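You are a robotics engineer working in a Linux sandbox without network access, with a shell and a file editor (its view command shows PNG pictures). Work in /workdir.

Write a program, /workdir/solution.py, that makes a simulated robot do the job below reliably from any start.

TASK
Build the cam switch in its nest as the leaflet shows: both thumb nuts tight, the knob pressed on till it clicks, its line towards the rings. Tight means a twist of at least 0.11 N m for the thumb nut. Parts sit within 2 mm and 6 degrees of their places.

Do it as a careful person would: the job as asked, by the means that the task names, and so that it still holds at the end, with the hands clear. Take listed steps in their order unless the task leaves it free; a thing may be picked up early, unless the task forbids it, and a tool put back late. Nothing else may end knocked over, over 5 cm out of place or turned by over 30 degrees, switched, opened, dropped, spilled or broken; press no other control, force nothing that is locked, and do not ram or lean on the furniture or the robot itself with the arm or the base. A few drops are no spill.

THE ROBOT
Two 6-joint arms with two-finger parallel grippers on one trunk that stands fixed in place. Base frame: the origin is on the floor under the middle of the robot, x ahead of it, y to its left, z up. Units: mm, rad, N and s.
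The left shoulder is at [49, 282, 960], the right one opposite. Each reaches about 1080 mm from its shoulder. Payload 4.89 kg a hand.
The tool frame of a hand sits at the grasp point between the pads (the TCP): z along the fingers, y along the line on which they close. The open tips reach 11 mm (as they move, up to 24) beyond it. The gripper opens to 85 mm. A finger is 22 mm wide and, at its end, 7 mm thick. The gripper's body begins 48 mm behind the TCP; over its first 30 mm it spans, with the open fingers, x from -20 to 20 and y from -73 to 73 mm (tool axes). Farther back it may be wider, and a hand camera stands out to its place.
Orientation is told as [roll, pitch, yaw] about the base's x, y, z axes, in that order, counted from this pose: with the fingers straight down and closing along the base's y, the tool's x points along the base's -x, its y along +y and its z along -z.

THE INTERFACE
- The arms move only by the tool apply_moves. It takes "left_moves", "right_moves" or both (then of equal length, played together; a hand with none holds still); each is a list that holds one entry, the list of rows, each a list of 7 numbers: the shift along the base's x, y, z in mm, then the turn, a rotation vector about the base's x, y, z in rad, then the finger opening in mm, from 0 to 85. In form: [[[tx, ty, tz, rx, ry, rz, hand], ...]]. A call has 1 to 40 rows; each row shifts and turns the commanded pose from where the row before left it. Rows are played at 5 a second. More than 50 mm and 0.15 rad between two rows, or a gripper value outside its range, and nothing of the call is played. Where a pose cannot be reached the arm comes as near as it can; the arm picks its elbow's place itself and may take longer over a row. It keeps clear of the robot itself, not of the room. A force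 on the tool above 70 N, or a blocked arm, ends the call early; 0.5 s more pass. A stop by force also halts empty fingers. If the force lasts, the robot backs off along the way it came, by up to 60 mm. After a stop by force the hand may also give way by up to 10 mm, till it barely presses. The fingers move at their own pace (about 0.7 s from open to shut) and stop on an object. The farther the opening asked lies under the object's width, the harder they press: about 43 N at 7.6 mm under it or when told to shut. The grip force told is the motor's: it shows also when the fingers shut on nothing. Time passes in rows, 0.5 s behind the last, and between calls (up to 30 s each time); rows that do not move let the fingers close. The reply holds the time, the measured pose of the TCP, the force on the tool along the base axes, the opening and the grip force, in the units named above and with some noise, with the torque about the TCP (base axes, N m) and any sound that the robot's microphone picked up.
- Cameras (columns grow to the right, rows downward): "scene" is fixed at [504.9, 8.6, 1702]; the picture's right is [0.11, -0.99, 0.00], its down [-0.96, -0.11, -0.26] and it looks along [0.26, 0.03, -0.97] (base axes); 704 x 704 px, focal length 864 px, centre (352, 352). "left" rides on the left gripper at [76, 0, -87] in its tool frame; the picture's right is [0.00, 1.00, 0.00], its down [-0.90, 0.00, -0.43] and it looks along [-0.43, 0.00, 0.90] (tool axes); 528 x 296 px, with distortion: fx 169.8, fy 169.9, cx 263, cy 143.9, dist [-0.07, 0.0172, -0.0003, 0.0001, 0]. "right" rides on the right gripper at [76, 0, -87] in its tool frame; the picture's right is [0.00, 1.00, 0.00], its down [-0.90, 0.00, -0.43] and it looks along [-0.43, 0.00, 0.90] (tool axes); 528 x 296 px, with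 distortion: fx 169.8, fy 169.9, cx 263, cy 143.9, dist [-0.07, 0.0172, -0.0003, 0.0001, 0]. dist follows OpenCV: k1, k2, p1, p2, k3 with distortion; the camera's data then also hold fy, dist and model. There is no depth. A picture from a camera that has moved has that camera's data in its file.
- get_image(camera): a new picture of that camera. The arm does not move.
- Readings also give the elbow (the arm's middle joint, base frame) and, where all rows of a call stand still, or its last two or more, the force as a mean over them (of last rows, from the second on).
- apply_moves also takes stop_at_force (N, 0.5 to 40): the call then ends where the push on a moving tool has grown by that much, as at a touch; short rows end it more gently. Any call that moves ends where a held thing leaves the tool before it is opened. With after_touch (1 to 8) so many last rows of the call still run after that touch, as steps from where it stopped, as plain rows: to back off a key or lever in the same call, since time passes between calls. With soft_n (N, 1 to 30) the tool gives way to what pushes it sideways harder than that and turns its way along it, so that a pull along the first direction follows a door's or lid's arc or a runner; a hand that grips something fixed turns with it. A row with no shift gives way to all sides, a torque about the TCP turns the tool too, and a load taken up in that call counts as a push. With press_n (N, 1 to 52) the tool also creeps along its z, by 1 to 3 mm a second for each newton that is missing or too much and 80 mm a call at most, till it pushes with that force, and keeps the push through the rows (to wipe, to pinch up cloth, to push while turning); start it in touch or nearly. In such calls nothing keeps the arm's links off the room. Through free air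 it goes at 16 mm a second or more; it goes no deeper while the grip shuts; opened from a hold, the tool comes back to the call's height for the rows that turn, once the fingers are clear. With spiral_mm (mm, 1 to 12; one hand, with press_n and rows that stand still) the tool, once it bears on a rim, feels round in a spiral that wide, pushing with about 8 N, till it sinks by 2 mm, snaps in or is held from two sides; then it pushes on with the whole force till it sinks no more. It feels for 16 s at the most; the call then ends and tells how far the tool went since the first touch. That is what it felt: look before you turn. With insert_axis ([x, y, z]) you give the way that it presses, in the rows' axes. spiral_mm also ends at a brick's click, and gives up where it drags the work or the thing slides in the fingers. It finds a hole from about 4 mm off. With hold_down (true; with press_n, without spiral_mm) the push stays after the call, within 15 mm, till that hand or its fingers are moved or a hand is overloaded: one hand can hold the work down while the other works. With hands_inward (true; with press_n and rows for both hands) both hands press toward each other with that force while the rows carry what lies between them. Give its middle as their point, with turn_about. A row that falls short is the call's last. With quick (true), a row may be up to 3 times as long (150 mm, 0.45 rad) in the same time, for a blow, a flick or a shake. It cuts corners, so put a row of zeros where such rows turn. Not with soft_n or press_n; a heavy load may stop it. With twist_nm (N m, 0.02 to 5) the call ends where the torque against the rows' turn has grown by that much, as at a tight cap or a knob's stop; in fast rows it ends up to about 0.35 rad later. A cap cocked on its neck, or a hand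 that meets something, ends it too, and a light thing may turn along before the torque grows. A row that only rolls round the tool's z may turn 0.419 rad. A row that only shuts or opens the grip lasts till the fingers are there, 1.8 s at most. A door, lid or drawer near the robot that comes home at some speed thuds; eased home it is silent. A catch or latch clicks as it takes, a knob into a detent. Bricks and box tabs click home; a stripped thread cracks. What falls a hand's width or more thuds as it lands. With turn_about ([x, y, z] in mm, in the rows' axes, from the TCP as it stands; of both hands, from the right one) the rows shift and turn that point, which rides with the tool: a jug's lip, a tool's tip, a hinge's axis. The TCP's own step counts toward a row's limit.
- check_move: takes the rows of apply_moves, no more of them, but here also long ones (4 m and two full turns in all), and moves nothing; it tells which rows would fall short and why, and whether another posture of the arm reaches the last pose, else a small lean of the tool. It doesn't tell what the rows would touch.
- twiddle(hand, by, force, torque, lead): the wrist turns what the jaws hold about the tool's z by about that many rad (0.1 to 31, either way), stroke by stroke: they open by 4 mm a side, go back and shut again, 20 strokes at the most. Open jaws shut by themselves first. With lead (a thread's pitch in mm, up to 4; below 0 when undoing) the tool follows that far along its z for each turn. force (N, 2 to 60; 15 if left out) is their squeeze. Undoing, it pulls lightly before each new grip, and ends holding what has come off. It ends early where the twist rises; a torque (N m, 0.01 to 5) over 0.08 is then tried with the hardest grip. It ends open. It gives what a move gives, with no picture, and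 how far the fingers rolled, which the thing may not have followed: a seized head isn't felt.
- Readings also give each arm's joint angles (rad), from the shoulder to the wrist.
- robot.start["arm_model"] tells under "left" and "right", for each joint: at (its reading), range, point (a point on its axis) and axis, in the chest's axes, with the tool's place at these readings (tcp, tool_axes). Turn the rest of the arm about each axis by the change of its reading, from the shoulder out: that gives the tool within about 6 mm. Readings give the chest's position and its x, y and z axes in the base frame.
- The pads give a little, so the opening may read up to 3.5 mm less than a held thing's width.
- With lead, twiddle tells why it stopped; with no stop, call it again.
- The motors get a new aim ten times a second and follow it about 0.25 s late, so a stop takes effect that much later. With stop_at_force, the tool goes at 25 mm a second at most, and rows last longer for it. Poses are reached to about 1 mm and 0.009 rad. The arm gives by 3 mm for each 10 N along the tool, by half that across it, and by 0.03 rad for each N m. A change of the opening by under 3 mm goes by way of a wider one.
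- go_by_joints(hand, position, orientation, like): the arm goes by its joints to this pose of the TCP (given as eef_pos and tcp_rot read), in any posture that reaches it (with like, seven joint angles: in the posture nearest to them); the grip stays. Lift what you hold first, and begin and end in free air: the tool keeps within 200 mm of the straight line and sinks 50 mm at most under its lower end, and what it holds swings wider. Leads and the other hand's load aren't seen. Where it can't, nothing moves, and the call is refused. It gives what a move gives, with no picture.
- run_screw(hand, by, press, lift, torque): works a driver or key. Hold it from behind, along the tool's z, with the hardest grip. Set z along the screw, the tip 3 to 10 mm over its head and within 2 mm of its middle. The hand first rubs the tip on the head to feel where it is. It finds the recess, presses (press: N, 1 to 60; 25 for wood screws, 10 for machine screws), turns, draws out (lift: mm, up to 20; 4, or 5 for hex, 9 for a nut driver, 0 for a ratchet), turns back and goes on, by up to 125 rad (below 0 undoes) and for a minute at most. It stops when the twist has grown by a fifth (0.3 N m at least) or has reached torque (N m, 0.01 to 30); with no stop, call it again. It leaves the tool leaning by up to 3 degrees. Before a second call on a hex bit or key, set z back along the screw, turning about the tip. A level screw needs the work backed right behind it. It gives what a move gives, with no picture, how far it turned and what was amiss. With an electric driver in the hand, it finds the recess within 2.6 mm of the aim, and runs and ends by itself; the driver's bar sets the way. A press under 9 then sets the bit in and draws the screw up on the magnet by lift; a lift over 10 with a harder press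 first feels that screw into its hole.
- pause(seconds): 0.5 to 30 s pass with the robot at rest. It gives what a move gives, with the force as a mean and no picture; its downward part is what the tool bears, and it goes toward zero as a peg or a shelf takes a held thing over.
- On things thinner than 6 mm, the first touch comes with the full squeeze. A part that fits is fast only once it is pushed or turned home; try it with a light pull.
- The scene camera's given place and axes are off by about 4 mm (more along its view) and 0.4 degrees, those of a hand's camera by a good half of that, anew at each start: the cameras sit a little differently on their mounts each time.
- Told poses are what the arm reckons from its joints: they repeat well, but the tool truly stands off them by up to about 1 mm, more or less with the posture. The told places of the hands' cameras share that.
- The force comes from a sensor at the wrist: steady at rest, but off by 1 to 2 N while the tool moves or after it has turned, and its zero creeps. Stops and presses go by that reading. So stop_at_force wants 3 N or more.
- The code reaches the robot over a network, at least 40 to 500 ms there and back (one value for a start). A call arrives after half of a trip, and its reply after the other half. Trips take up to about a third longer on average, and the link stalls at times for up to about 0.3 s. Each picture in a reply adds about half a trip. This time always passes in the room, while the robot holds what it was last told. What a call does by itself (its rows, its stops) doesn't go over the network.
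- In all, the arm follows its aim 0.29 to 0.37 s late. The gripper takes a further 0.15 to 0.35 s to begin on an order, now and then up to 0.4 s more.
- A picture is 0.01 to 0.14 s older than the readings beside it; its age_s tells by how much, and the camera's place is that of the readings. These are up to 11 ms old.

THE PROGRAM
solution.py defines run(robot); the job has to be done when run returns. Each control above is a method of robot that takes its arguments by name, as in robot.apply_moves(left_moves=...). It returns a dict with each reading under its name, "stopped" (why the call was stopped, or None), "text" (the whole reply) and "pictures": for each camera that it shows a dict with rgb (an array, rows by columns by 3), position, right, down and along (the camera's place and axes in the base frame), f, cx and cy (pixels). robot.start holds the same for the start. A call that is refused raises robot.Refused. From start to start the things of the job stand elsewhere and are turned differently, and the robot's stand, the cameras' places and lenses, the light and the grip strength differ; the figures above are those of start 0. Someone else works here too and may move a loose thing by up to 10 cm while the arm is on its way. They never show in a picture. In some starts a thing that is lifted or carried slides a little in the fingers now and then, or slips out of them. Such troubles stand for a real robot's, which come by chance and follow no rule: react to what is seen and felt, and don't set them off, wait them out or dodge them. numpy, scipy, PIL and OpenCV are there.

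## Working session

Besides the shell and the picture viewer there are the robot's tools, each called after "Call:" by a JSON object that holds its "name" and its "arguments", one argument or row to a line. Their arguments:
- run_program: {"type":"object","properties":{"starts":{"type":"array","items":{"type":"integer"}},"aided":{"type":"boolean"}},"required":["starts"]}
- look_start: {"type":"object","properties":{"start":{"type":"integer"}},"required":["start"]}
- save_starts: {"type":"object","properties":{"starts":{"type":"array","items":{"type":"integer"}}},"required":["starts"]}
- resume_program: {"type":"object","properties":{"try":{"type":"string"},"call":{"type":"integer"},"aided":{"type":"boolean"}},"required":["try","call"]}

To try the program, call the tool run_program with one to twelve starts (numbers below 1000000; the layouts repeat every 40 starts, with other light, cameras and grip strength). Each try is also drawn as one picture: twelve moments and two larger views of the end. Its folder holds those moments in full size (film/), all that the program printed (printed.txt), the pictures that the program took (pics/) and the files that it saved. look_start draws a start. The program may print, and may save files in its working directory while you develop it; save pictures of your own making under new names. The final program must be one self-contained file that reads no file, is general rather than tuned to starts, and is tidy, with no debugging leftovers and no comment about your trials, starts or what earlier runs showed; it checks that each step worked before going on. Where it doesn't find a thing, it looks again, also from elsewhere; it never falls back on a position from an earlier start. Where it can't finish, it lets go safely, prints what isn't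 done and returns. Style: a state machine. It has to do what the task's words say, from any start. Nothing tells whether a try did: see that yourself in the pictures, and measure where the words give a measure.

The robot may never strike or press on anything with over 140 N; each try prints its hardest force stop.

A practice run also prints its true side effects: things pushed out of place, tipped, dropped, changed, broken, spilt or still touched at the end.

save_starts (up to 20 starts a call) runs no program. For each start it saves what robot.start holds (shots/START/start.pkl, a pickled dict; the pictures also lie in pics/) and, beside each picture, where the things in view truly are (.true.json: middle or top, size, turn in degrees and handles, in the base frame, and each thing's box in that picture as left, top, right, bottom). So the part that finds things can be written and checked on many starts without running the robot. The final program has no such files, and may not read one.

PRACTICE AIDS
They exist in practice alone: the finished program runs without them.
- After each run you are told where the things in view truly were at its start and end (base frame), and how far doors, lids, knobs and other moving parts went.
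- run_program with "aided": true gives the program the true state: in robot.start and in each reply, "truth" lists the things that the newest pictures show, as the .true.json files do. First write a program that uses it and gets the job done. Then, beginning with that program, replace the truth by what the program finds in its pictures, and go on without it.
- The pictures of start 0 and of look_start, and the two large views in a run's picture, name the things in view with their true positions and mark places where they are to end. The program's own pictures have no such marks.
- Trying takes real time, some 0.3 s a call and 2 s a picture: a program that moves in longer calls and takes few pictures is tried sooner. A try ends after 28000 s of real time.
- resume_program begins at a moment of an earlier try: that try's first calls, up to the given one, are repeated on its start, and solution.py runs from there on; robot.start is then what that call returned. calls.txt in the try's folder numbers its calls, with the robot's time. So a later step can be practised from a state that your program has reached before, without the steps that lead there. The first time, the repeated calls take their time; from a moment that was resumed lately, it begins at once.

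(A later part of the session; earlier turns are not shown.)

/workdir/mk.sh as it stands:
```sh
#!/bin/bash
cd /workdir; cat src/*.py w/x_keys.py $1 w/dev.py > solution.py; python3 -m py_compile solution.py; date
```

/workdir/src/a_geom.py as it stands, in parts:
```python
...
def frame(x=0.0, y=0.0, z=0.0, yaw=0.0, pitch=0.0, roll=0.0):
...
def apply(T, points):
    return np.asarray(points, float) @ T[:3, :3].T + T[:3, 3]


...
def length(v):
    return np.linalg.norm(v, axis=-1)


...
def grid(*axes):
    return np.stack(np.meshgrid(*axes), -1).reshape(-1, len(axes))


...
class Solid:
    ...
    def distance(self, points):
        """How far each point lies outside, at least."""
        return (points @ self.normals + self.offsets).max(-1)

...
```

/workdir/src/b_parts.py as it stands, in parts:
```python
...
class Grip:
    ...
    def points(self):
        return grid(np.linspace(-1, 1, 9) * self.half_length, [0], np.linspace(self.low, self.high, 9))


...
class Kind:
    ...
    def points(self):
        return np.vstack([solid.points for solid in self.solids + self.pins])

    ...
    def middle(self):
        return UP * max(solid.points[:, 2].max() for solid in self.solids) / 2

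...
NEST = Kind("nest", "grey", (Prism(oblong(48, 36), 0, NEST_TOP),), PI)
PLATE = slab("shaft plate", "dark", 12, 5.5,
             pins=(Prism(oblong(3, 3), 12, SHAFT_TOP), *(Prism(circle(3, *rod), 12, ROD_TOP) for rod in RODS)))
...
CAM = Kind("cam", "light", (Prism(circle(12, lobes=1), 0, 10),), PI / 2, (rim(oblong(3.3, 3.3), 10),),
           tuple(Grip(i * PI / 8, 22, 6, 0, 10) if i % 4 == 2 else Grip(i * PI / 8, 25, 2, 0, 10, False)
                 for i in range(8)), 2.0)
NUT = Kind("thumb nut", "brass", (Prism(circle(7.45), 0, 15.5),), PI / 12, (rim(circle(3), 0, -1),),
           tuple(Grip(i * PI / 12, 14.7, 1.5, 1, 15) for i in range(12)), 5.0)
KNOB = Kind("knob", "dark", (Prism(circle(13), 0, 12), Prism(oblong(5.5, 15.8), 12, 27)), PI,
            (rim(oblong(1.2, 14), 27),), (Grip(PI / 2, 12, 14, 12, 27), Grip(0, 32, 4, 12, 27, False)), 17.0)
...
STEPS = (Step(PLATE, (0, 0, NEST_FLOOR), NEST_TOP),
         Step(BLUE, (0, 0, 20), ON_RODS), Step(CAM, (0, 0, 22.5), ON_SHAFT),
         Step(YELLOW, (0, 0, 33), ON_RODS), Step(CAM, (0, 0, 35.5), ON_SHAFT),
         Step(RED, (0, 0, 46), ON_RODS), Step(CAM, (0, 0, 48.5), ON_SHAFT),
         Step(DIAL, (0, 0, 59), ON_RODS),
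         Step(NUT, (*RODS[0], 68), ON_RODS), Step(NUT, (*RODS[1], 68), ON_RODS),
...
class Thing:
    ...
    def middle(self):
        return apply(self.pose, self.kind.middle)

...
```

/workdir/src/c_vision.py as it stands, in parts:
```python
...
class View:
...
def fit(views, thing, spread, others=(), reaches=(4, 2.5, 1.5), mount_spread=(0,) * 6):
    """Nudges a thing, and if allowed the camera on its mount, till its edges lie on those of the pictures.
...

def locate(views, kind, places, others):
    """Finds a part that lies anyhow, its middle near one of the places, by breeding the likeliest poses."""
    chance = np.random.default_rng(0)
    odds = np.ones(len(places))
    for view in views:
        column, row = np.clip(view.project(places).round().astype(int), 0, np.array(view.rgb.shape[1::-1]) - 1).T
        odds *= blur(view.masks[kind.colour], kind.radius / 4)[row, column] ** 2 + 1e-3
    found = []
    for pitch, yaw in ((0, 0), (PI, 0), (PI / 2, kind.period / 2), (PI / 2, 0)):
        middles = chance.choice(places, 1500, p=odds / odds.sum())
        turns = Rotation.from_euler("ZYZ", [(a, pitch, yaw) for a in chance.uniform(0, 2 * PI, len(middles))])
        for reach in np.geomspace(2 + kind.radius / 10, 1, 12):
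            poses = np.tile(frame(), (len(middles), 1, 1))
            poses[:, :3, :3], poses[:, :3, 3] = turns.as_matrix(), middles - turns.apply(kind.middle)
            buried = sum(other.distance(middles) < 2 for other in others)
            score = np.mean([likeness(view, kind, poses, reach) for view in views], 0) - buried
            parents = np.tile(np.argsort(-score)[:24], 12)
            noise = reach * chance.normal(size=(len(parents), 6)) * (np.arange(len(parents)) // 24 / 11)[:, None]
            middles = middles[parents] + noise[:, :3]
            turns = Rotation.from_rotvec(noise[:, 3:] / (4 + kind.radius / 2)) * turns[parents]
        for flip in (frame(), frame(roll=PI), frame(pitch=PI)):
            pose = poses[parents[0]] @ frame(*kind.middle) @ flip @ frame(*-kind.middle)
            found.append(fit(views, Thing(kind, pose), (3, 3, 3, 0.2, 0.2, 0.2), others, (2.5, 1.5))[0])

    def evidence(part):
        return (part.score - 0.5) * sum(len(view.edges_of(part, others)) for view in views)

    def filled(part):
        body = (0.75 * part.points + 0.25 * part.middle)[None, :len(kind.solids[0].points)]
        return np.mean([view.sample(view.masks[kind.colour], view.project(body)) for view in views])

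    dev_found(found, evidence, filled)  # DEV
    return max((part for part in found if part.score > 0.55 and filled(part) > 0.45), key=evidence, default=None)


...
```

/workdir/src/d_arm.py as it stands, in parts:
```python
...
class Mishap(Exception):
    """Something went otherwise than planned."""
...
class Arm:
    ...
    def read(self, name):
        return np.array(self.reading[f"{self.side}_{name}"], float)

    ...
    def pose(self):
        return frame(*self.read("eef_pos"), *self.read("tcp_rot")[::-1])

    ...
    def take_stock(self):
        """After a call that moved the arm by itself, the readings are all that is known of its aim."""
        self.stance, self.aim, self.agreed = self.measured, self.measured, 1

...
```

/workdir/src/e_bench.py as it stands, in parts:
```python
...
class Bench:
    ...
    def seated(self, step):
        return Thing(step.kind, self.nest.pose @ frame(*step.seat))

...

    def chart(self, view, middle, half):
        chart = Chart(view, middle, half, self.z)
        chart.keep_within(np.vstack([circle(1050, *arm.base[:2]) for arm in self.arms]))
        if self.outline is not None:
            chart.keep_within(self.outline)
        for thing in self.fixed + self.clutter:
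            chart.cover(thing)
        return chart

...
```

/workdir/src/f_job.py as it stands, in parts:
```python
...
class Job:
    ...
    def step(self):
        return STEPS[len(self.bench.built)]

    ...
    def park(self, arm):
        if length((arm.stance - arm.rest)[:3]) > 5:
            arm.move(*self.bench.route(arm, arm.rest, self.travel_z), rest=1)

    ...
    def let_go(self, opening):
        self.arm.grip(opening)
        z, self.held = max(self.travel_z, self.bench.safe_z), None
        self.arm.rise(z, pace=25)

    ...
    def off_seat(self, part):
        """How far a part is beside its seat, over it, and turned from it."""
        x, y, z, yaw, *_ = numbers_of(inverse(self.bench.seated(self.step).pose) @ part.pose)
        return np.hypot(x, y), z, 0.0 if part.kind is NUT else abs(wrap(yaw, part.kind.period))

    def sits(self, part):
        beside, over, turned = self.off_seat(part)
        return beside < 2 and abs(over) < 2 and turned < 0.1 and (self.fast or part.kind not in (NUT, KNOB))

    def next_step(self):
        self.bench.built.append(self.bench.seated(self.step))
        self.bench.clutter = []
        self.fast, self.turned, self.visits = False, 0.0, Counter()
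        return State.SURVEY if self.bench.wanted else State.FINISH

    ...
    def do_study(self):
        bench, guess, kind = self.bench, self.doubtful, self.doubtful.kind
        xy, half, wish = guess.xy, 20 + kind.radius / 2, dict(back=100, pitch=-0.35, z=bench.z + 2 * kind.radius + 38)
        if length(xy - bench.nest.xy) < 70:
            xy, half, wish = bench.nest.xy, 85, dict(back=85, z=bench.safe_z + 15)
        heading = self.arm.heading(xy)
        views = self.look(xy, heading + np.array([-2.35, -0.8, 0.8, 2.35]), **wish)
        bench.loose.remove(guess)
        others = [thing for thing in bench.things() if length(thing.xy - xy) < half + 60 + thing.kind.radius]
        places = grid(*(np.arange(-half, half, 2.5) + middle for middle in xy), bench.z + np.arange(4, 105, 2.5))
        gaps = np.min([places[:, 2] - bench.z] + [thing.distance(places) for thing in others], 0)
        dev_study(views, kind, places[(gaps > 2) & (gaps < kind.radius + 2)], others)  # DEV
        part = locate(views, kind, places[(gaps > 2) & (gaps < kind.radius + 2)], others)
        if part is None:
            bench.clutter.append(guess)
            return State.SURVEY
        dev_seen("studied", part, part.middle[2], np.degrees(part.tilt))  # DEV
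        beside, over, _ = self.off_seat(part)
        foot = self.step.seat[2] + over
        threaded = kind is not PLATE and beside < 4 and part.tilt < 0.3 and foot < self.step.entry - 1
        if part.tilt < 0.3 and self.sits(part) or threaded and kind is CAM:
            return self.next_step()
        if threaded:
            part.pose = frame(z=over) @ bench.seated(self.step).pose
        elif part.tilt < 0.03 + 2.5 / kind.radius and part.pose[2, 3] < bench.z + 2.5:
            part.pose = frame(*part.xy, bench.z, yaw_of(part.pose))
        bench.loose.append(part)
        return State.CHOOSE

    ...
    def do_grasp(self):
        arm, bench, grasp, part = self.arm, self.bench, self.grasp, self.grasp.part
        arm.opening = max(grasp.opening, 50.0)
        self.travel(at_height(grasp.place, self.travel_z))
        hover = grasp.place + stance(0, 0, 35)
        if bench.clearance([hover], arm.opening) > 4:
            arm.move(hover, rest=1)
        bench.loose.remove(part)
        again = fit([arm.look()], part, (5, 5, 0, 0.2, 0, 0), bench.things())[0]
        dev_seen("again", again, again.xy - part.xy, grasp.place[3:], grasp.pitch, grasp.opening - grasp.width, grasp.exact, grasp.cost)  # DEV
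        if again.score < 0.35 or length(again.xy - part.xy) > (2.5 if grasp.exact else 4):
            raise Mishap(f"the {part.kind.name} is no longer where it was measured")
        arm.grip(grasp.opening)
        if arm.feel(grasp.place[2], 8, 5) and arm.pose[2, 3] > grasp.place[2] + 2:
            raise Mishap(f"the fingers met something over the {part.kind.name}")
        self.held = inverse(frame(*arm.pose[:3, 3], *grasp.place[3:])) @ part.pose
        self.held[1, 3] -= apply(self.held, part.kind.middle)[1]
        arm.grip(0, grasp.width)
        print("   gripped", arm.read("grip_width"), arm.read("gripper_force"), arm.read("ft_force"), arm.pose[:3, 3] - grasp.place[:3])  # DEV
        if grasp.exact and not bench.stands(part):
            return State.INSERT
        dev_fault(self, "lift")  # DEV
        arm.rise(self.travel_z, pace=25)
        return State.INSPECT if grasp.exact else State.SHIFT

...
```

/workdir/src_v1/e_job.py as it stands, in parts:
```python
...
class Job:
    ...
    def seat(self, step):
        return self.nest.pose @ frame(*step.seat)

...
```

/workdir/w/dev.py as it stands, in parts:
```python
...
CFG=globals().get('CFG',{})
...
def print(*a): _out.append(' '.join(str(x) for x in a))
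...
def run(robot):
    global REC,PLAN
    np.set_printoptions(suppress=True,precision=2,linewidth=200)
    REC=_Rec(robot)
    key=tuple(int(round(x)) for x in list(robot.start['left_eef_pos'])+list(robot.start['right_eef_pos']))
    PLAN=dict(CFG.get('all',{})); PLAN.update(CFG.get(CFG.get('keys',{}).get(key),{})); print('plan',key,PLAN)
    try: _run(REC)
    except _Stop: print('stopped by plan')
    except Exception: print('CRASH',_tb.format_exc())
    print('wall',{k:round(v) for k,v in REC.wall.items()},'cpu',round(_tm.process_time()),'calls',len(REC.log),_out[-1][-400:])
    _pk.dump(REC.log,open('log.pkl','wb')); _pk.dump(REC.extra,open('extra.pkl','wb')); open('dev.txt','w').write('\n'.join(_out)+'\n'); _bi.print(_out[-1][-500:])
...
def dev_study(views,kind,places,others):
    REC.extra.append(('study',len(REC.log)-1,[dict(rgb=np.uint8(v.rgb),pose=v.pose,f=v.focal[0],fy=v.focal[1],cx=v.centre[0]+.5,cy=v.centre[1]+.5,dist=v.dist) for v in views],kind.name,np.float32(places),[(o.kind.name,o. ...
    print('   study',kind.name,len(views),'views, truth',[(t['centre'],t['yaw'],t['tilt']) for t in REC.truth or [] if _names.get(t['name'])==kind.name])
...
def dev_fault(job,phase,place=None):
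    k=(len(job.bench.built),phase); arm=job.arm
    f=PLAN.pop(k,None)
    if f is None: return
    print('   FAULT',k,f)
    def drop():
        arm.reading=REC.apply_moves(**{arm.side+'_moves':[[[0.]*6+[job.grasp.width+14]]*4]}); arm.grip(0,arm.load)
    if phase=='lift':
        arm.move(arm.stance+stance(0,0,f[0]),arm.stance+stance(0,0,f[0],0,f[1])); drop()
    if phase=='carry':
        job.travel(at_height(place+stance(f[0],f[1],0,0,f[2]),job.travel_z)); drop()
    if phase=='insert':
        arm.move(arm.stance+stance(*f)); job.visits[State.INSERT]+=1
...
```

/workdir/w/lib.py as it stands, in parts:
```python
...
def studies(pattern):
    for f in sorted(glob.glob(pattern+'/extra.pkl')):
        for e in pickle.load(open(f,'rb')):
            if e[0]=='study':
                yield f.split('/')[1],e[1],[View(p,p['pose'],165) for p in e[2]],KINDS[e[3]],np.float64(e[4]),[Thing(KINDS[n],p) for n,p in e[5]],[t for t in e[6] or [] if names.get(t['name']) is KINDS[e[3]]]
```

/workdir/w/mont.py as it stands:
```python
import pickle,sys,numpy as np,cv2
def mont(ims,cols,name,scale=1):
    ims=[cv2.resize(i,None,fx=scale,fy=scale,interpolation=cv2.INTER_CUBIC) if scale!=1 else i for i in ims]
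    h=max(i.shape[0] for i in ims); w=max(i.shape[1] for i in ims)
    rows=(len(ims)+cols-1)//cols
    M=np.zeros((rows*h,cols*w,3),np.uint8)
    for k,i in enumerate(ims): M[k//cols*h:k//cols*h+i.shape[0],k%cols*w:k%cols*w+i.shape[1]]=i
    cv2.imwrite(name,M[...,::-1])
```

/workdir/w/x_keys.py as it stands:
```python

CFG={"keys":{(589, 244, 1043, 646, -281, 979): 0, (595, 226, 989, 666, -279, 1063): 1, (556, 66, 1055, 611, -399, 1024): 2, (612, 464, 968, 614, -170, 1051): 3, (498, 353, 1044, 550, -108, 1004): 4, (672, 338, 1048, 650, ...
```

View /workdir/pics/a.png

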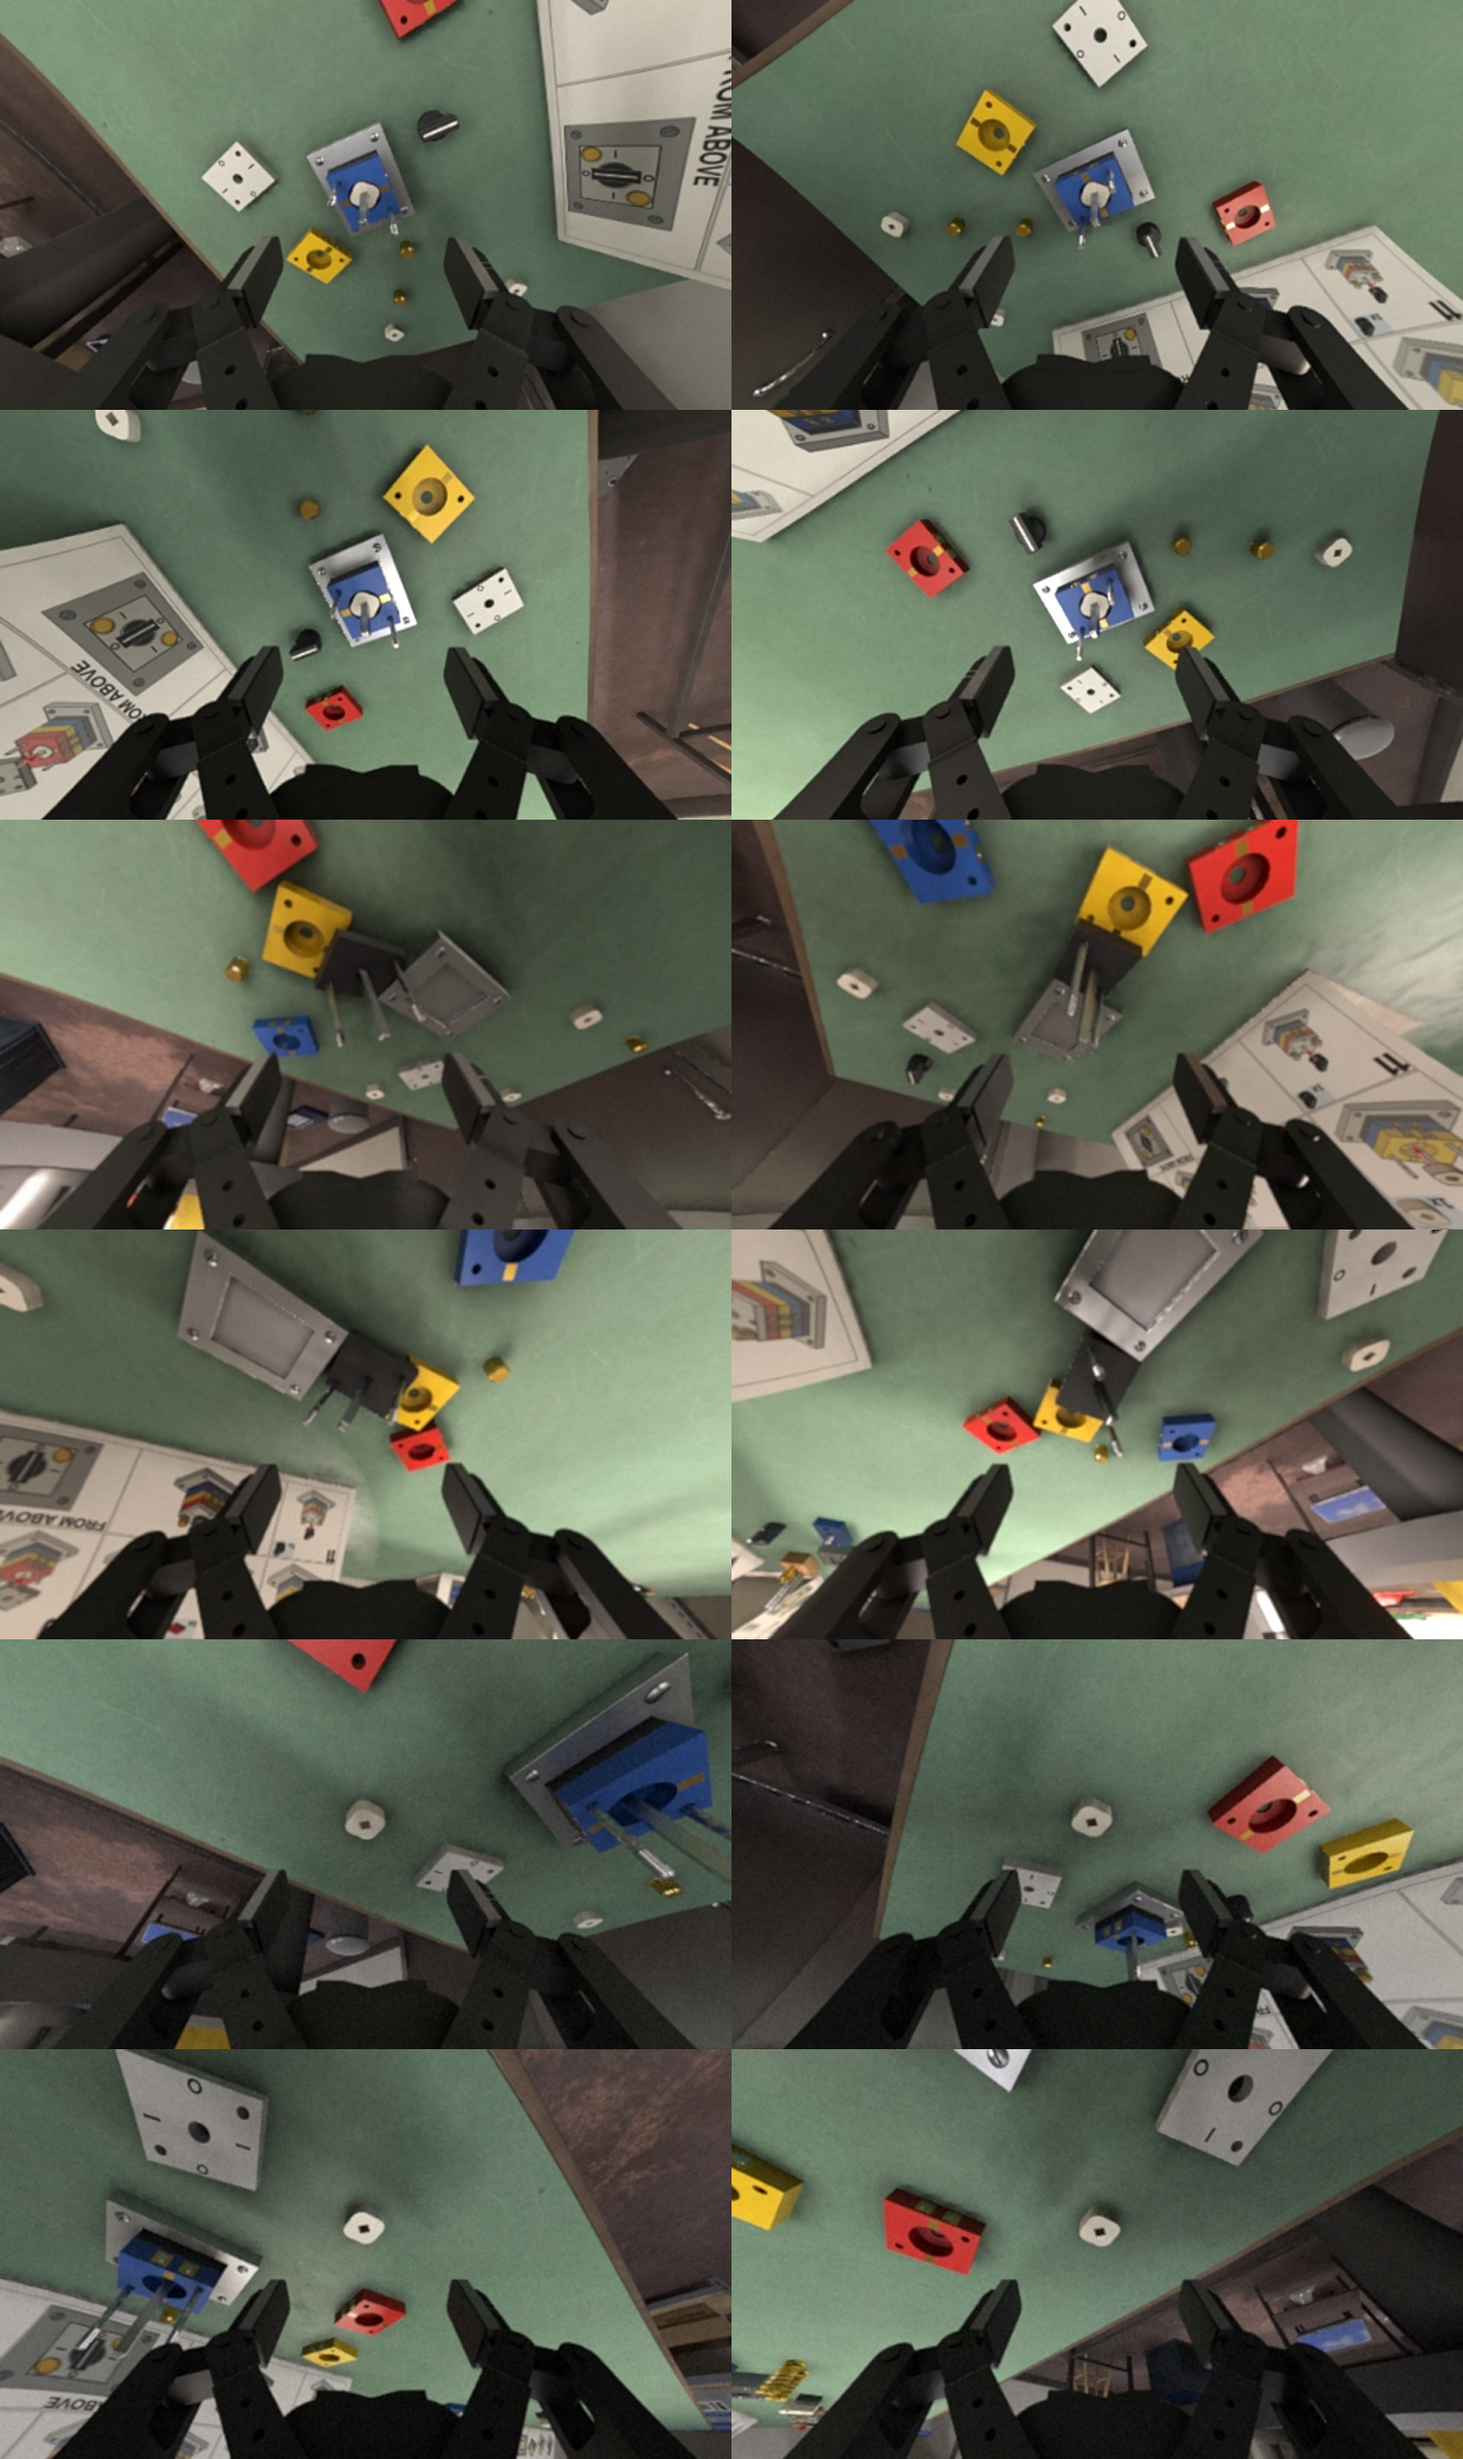

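```bash
cd /workdir && cat > w/ed.py <<'EOF'
def sub(f,*pairs):
    p='/workdir/'+(f if '/' in f else 'src/'+f); s=open(p).read()
    for a,b in zip(pairs[::2],pairs[1::2]):
        assert s.count(a)==1,(s.count(a),a); s=s.replace(a,b)
    open(p,'w').write(s)
EOF
python3 - <<'EOF'
exec(open('/workdir/w/ed.py').read())
sub('c_vision.py',
'''def locate(views, kind, places, others):
    """Finds a part that lies anyhow, its middle near one of the places, by breeding the likeliest poses."""''',
'''def likely_poses(views, kind, places, others):
    """Poses of a part that lies anyhow, its middle near one of the places, bred from random ones."""''',
'''    found = []
    for pitch, yaw in ((0, 0)''','''    for pitch, yaw in ((0, 0)''',
'''            pose = poses[parents[0]] @ frame(*kind.middle) @ flip @ frame(*-kind.middle)
            found.append(fit(views, Thing(kind, pose), (3, 3, 3, 0.2, 0.2, 0.2), others, (2.5, 1.5))[0])

''','''            yield poses[parents[0]] @ frame(*kind.middle) @ flip @ frame(*-kind.middle)


def locate(views, kind, poses, others, bench_z):
    """Fits a part from each of the poses; gives the fit that the pictures bear out best, or None."""
    found = [fit(views, Thing(kind, pose), (3, 3, 3, 0.2, 0.2, 0.2), others, (2.5, 1.5))[0] for pose in poses]

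''',
'''    return max((part for part in found if part.score > 0.55 and filled(part) > 0.45), key=evidence, default=None)''',
'''    found = [part for part in found if part.score > 0.63 and part.points[:, 2].min() > bench_z - 4]
    return max((part for part in found if filled(part) > 0.45), key=evidence, default=None)''')
sub('f_job.py',
'''        return beside < 2 and abs(over) < 2 and turned < 0.1 and (self.fast or part.kind not in (NUT, KNOB))''',
'''        down = over < (13 if part.kind is CAM else 3)      # the next deck takes a cam down with it
        return beside < 2.5 and down and turned < 0.15 and (self.fast or part.kind not in (NUT, KNOB))''',
'''        gaps = np.min([places[:, 2] - bench.z] + [thing.distance(places) for thing in others], 0)
        dev_study(views, kind, places[(gaps > 2) & (gaps < kind.radius + 2)], others)  # DEV
        part = locate(views, kind, places[(gaps > 2) & (gaps < kind.radius + 2)], others)
        if part is None:''',
'''        for twin in (thing for thing in bench.loose if thing.kind is kind):
            places = places[length(places[:, :2] - twin.xy) > 1.5 * kind.radius]
        gaps = np.min([places[:, 2] - bench.z] + [thing.distance(places) for thing in others], 0)
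        places = places[(gaps > 2) & (gaps < kind.radius + 2)]
        dev_study(views, kind, places, others)  # DEV
        poses = [bench.seated(self.step).pose, *likely_poses(views, kind, places, others)] if views else []
        part = locate(views, kind, poses, others, bench.z)
        if part is None:''',
'''        beside, over, _ = self.off_seat(part)
        foot = self.step.seat[2] + over
        threaded = kind is not PLATE and beside < 4 and part.tilt < 0.3 and foot < self.step.entry - 1
        if part.tilt < 0.3 and self.sits(part) or threaded and kind is CAM:
            return self.next_step()
        if threaded:
''','''        beside, over, turned = self.off_seat(part)
        engaged = kind is not PLATE and self.step.seat[2] + over < self.step.entry - 1
        if part.tilt < 0.3 and self.sits(part):
            return self.next_step()
        if part.tilt < 0.3 and engaged and beside < 4 and turned < 0.3:
''',
'again.score < 0.35','again.score < 0.42')
sub('w/dev.py',
'''    f=PLAN.pop(k,None)
    if f is None: return
''','''    if phase=='carry' and PLAN.get('drops',{}).get(k[0],0)>0:
        PLAN['drops'][k[0]]-=1; frac=RNG.uniform(*PLAN.get('frac',(0,1))); real=arm.call; print('   FAULT',k,round(frac,2))
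        tilt=RNG.normal(0,PLAN.get('tilt',.08),2)
        def call(control,**kw):
            del arm.call
            rows=kw[arm.side+'_moves'][0]; mv=[i for i,r in enumerate(rows) if abs(r[0])+abs(r[1])>.5] or [0]; j=mv[int(frac*len(mv))]
            rows[0][3]+=float(np.clip(tilt[0],-.1,.1)); rows[0][4]+=float(np.clip(tilt[1],-.1,.1))
            rows=(rows+[[0.]*7]*3)[:j+2]+[[0.]*7]*2
            for r in rows[j:]: r[6]=min(85,job.grasp.width+20)
            arm.reading=REC.apply_moves(**{arm.side+'_moves':[rows]}); arm.load=None; arm.take_stock(); raise Mishap('dropped on purpose')
        for a in job.arms:
            if a is not arm: job.park(a)
        arm.call=call; job.visits.clear()
    f=PLAN.pop(k,None)
    if f is None: return
''','global REC,PLAN','global REC,PLAN,RNG',"; print('plan',key,PLAN)","; print('plan',key,PLAN); RNG=np.random.default_rng([abs(k) for k in key]+[PLAN.get('seed',0)])")
EOF
cat > w/t3.py <<'EOF'
exec(open('w/lib.py').read())
def dev_found(found,evidence,filled):
    global C; C=[f'{np.degrees(p.tilt):.0f}/{p.score:.2f}/{evidence(p):.0f}/{filled(p):.2f}' for p in sorted(found,key=evidence)[::-1][:3]]
for run,call,V,kind,places,others,T in studies(sys.argv[1]):
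    if len(sys.argv)>2 and sys.argv[2] not in kind.name: continue
    t0=time.time()
    nest=[o for o in others if o.kind is NEST]; seeds=[]
    if nest:
        n=sum(length(o.xy-nest[0].xy)<26 for o in others)-1
        seeds=[nest[0].pose@frame(*STEPS[n].seat)]
    for o in others:
        if o.kind is kind and o.pose[2,3]<735: places=places[length(places[:,:2]-o.xy)>1.5*kind.radius]
    p=locate(V,kind,seeds+list(likely_poses(V,kind,places,others)),others,730)
    t=min(T,key=lambda t:length(np.array(t['centre'][:2])-places[:,:2].mean(0))) if T else None
    c=None if p is None else apply(p.pose,[0,0,36 if kind is PLATE else kind.middle[2]])
    print(run[:],call,kind.name,'true',t and (t['centre'],t['tilt']),'->',p and (np.round(c-t['centre'],1).tolist(),round(np.degrees(p.tilt)),round(float(p.score),2)),C,f'{time.time()-t0:.1f}s')
EOF
python3 w/t3.py 'runs/011*'
```

```text
011_start1 121 cam true ([766.0, -10.0, 757.0], 0) -> ([-0.2, -0.2, 1.4], 2, 0.98) ['2/0.98/63/0.92', '84/0.59/14/1.00', '96/0.59/14/1.00'] 3.1s
011_start1 190 cam true ([766.0, -10.0, 757.0], 0) -> ([-0.2, -0.3, 1.6], 1, 0.98) ['1/0.98/62/0.93', '92/0.60/16/1.00', '92/0.60/16/1.00'] 3.2s
011_start1 259 cam true ([766.0, -10.0, 757.0], 0) -> ([-0.1, -0.2, 1.7], 1, 0.97) ['1/0.97/61/0.93', '155/0.64/13/1.00', '89/0.55/7/0.99'] 3.3s
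011_start11 44 shaft plate true ([847.0, 161.0, 772.0], 16) -> ([-0.2, -1.1, -0.3], 18, 0.76) ['18/0.76/83/0.97', '18/0.76/83/0.97', '17/0.75/80/0.97'] 3.3s
011_start11 77 shaft plate true ([807.0, 334.0, 766.0], 0) -> ([-1.1, -0.5, -0.8], 0, 0.74) ['180/0.72/75/1.00', '180/0.72/75/1.00', '0/0.74/74/1.00'] 3.3s
011_start11 93 shaft plate true ([807.0, 334.0, 766.0], 0) -> ([-1.2, 0.4, -0.8], 1, 0.84) ['1/0.84/115/1.00', '1/0.84/115/1.00', '179/0.81/111/1.00'] 3.5s
011_start11 124 shaft plate true ([865.0, 90.0, 774.0], 0) -> ([-0.2, -1.4, -1.4], 1, 0.99) ['176/0.92/115/1.00', '178/0.93/103/1.00', '1/0.99/103/1.00'] 3.1s
011_start12 193 red deck true ([792.0, 158.0, 736.0], 0) -> ([0.7, 0.1, 1.2], 0, 0.96) ['0/0.96/345/1.00', '0/0.96/343/1.00', '0/0.96/343/1.00'] 3.1s
011_start12 229 red deck true ([755.0, 135.0, 736.0], 0) -> ([1.2, -0.5, 1.0], 0, 0.98) ['0/0.98/389/1.00', '0/0.98/389/1.00', '0/0.98/389/1.00'] 3.3s
011_start14 199 cam true ([715.0, 90.0, 783.0], 0) -> ([0.4, -0.6, 1.2], 0, 0.98) ['0/0.98/79/0.80', '150/0.57/11/0.84', '28/0.49/-2/0.82'] 3.2s
011_start14 272 cam true ([715.0, 90.0, 783.0], 0) -> ([0.3, -0.5, 1.1], 1, 0.99) ['1/0.99/81/0.80', '164/0.57/9/0.82', '164/0.57/9/0.82'] 3.0s
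011_start14 345 cam true ([715.0, 90.0, 783.0], 0) -> ([0.5, -0.5, 1.2], 1, 0.95) ['1/0.95/74/0.82', '154/0.57/10/0.87', '91/0.54/5/0.82'] 3.3s
011_start15 88 cam true ([700.0, 225.0, 735.0], 0) -> ([0.2, -0.6, 0.1], 0, 0.94) ['0/0.94/121/0.82', '0/0.93/121/0.82', '0/0.93/118/0.82'] 3.1s
011_start16 111 cam true ([766.0, -11.0, 757.0], 0) -> ([-0.4, 0.2, 1.8], 2, 0.98) ['2/0.98/64/0.91', '127/0.51/1/0.89', '52/0.45/-8/0.89'] 3.2s
011_start16 166 cam true ([766.0, -11.0, 757.0], 0) -> None ['177/0.41/-18/0.99', '93/0.37/-26/0.98', '93/0.37/-27/0.98'] 3.0s
011_start16 176 cam true ([766.0, -11.0, 757.0], 0) -> None ['113/0.34/-30/0.96', '97/0.33/-32/0.96', '97/0.33/-32/0.96'] 3.0s
011_start16 186 cam true ([766.0, -11.0, 757.0], 0) -> ([-0.3, 0.3, 1.7], 1, 0.98) ['1/0.98/60/0.90', '74/0.53/4/0.94', '106/0.52/3/0.93'] 3.1s
011_start16 196 cam true ([766.0, -11.0, 757.0], 0) -> None ['11/0.41/-13/0.83', '169/0.38/-15/0.83', '169/0.38/-15/0.83'] 3.1s
011_start16 206 cam true ([766.0, -11.0, 757.0], 0) -> None ['143/0.12/-78/0.25', '142/0.09/-86/0.25', '143/0.12/-86/0.25'] 3.0s
011_start16 216 cam true ([766.0, -11.0, 757.0], 0) -> ([289.5, 253.8, 56.4], 24, 0.76) ['24/0.76/51/1.00', '24/0.76/51/1.00', '24/0.74/51/1.00'] 3.4s
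011_start16 227 cam true ([766.0, -11.0, 757.0], 0) -> ([288.9, 254.0, 56.4], 24, 0.83) ['24/0.83/79/1.00', '156/0.79/64/1.00', '156/0.79/64/1.00'] 3.3s
011_start19 111 cam true ([864.0, -10.0, 757.0], 0) -> ([-0.1, 0.0, 1.0], 1, 0.99) ['1/0.99/63/0.88', '116/0.59/14/0.78', '64/0.58/12/0.79'] 3.3s
011_start19 184 cam true ([864.0, -10.0, 757.0], 0) -> ([-0.1, 0.2, 1.7], 1, 1.0) ['1/1.00/64/0.89', '72/0.53/4/0.83', '72/0.53/4/0.83'] 3.0s
011_start19 294 cam true ([864.0, -10.0, 767.0], 0) -> ([0.0, 0.6, 1.1], 1, 0.94) ['1/0.94/68/0.89', '105/0.68/18/0.83', '105/0.68/18/0.83'] 3.4s
011_start2 67 blue deck true ([660.0, 200.0, 736.0], 0) -> ([-0.4, -0.3, 1.0], 1, 0.96) ['1/0.96/344/1.00', '1/0.96/344/1.00', '1/0.96/344/1.00'] 3.4s
011_start4 97 cam true ([715.0, 90.0, 757.0], 0) -> ([0.5, -0.4, 1.3], 1, 0.98) ['1/0.98/64/0.89', '66/0.56/10/0.92', '114/0.55/9/0.92'] 3.3s
011_start4 117 cam true ([679.0, -16.0, 735.0], 0) -> ([-0.1, -0.4, -0.1], 1, 0.95) ['1/0.95/118/0.85', '1/0.95/118/0.85', '1/0.93/113/0.85'] 3.3s
011_start4 200 cam true ([715.0, 90.0, 767.0], 0) -> ([0.2, -0.0, 0.9], 0, 0.96) ['0/0.96/75/0.90', '115/0.62/19/0.92', '65/0.62/18/0.92'] 3.2s
011_start4 270 cam true ([715.0, 90.0, 767.0], 0) -> ([0.4, 0.0, 0.8], 0, 0.95) ['0/0.95/72/0.91', '114/0.59/15/0.91', '114/0.59/15/0.91'] 3.2s
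011_start8 80 blue deck true ([715.0, 275.0, 736.0], 0) -> ([0.1, -0.6, 0.8], 0, 0.96) ['0/0.96/341/1.00', '0/0.96/341/1.00', '0/0.96/341/1.00'] 3.3s
011_start8 133 cam true ([865.0, 40.0, 757.0], 0) -> ([0.1, -0.5, 1.8], 1, 0.98) ['1/0.98/62/0.89', '66/0.52/4/0.94', '114/0.52/3/0.94'] 2.9s
011_start8 207 cam true ([865.0, 40.0, 757.0], 0) -> ([0.1, -0.4, 2.0], 1, 0.98) ['1/0.98/62/0.88', '114/0.51/1/0.95', '114/0.51/1/0.95'] 3.3s
011_start8 281 cam true ([865.0, 40.0, 757.0], 0) -> ([0.2, -0.3, 2.1], 1, 0.98) ['1/0.98/63/0.89', '66/0.53/6/0.94', '113/0.53/5/0.94'] 3.1s
```

```bash
cd /workdir && python3 - <<'EOF'
exec(open('/workdir/w/ed.py').read())
sub('f_job.py',
'''        places = grid(*(np.arange(-half, half, 2.5) + middle for middle in xy), bench.z + np.arange(4, 105, 2.5))
        for twin in (thing for thing in bench.loose if thing.kind is kind):
            places = places[length(places[:, :2] - twin.xy) > 1.5 * kind.radius]
        gaps = np.min([places[:, 2] - bench.z] + [thing.distance(places) for thing in others], 0)
        places = places[(gaps > 2) & (gaps < kind.radius + 2)]
''','''        places = bench.resting_places(kind, xy, half, others)
''','''poses = [bench.seated(self.step).pose, *likely_poses(views, kind, places, others)] if views else []
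        part = locate(views, kind, poses, others, bench.z)''','''poses = likely_poses(views, kind, places, others) if views and len(places) else ()
        part = locate(views, kind, [bench.seated(self.step).pose, *poses], others, bench.z)''')
sub('e_bench.py','''    def chart(self, view''','''    def resting_places(self, kind, xy, half, others):
        """Where the middle of a fallen part can be within half of xy: just over the bench or another thing."""
        places = grid(*(np.arange(-half, half, 2.5) + middle for middle in xy), self.z + np.arange(4, 105, 2.5))
        for twin in (part for part in self.loose if part.kind is kind):
            places = places[length(places[:, :2] - twin.xy) > 1.5 * kind.radius]
        gaps = np.min([places[:, 2] - self.z] + [thing.distance(places) for thing in others
                                                 if thing is not self.leaflet], 0)
        return places[(gaps > 2) & (gaps < kind.radius + 2) & (self.leaflet.distance(places) > -3)]

    def chart(self, view''')
EOF
cat > w/x_fast.py <<'EOF'
def patch():
    def tighten(self):
        self.let_go(self.grasp.width+10); return self.next_step()
    Job.do_tighten=tighten
EOF
cat > w/x_a.py <<'EOF'
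CFG['all']={'drops':{0:1,1:1,2:1,4:1,5:1,6:1,7:1,8:2,9:1,10:2},'calls':1100}
EOF
./mk.sh "w/x_fast.py w/x_a.py"
```

```text
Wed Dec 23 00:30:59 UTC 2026
```

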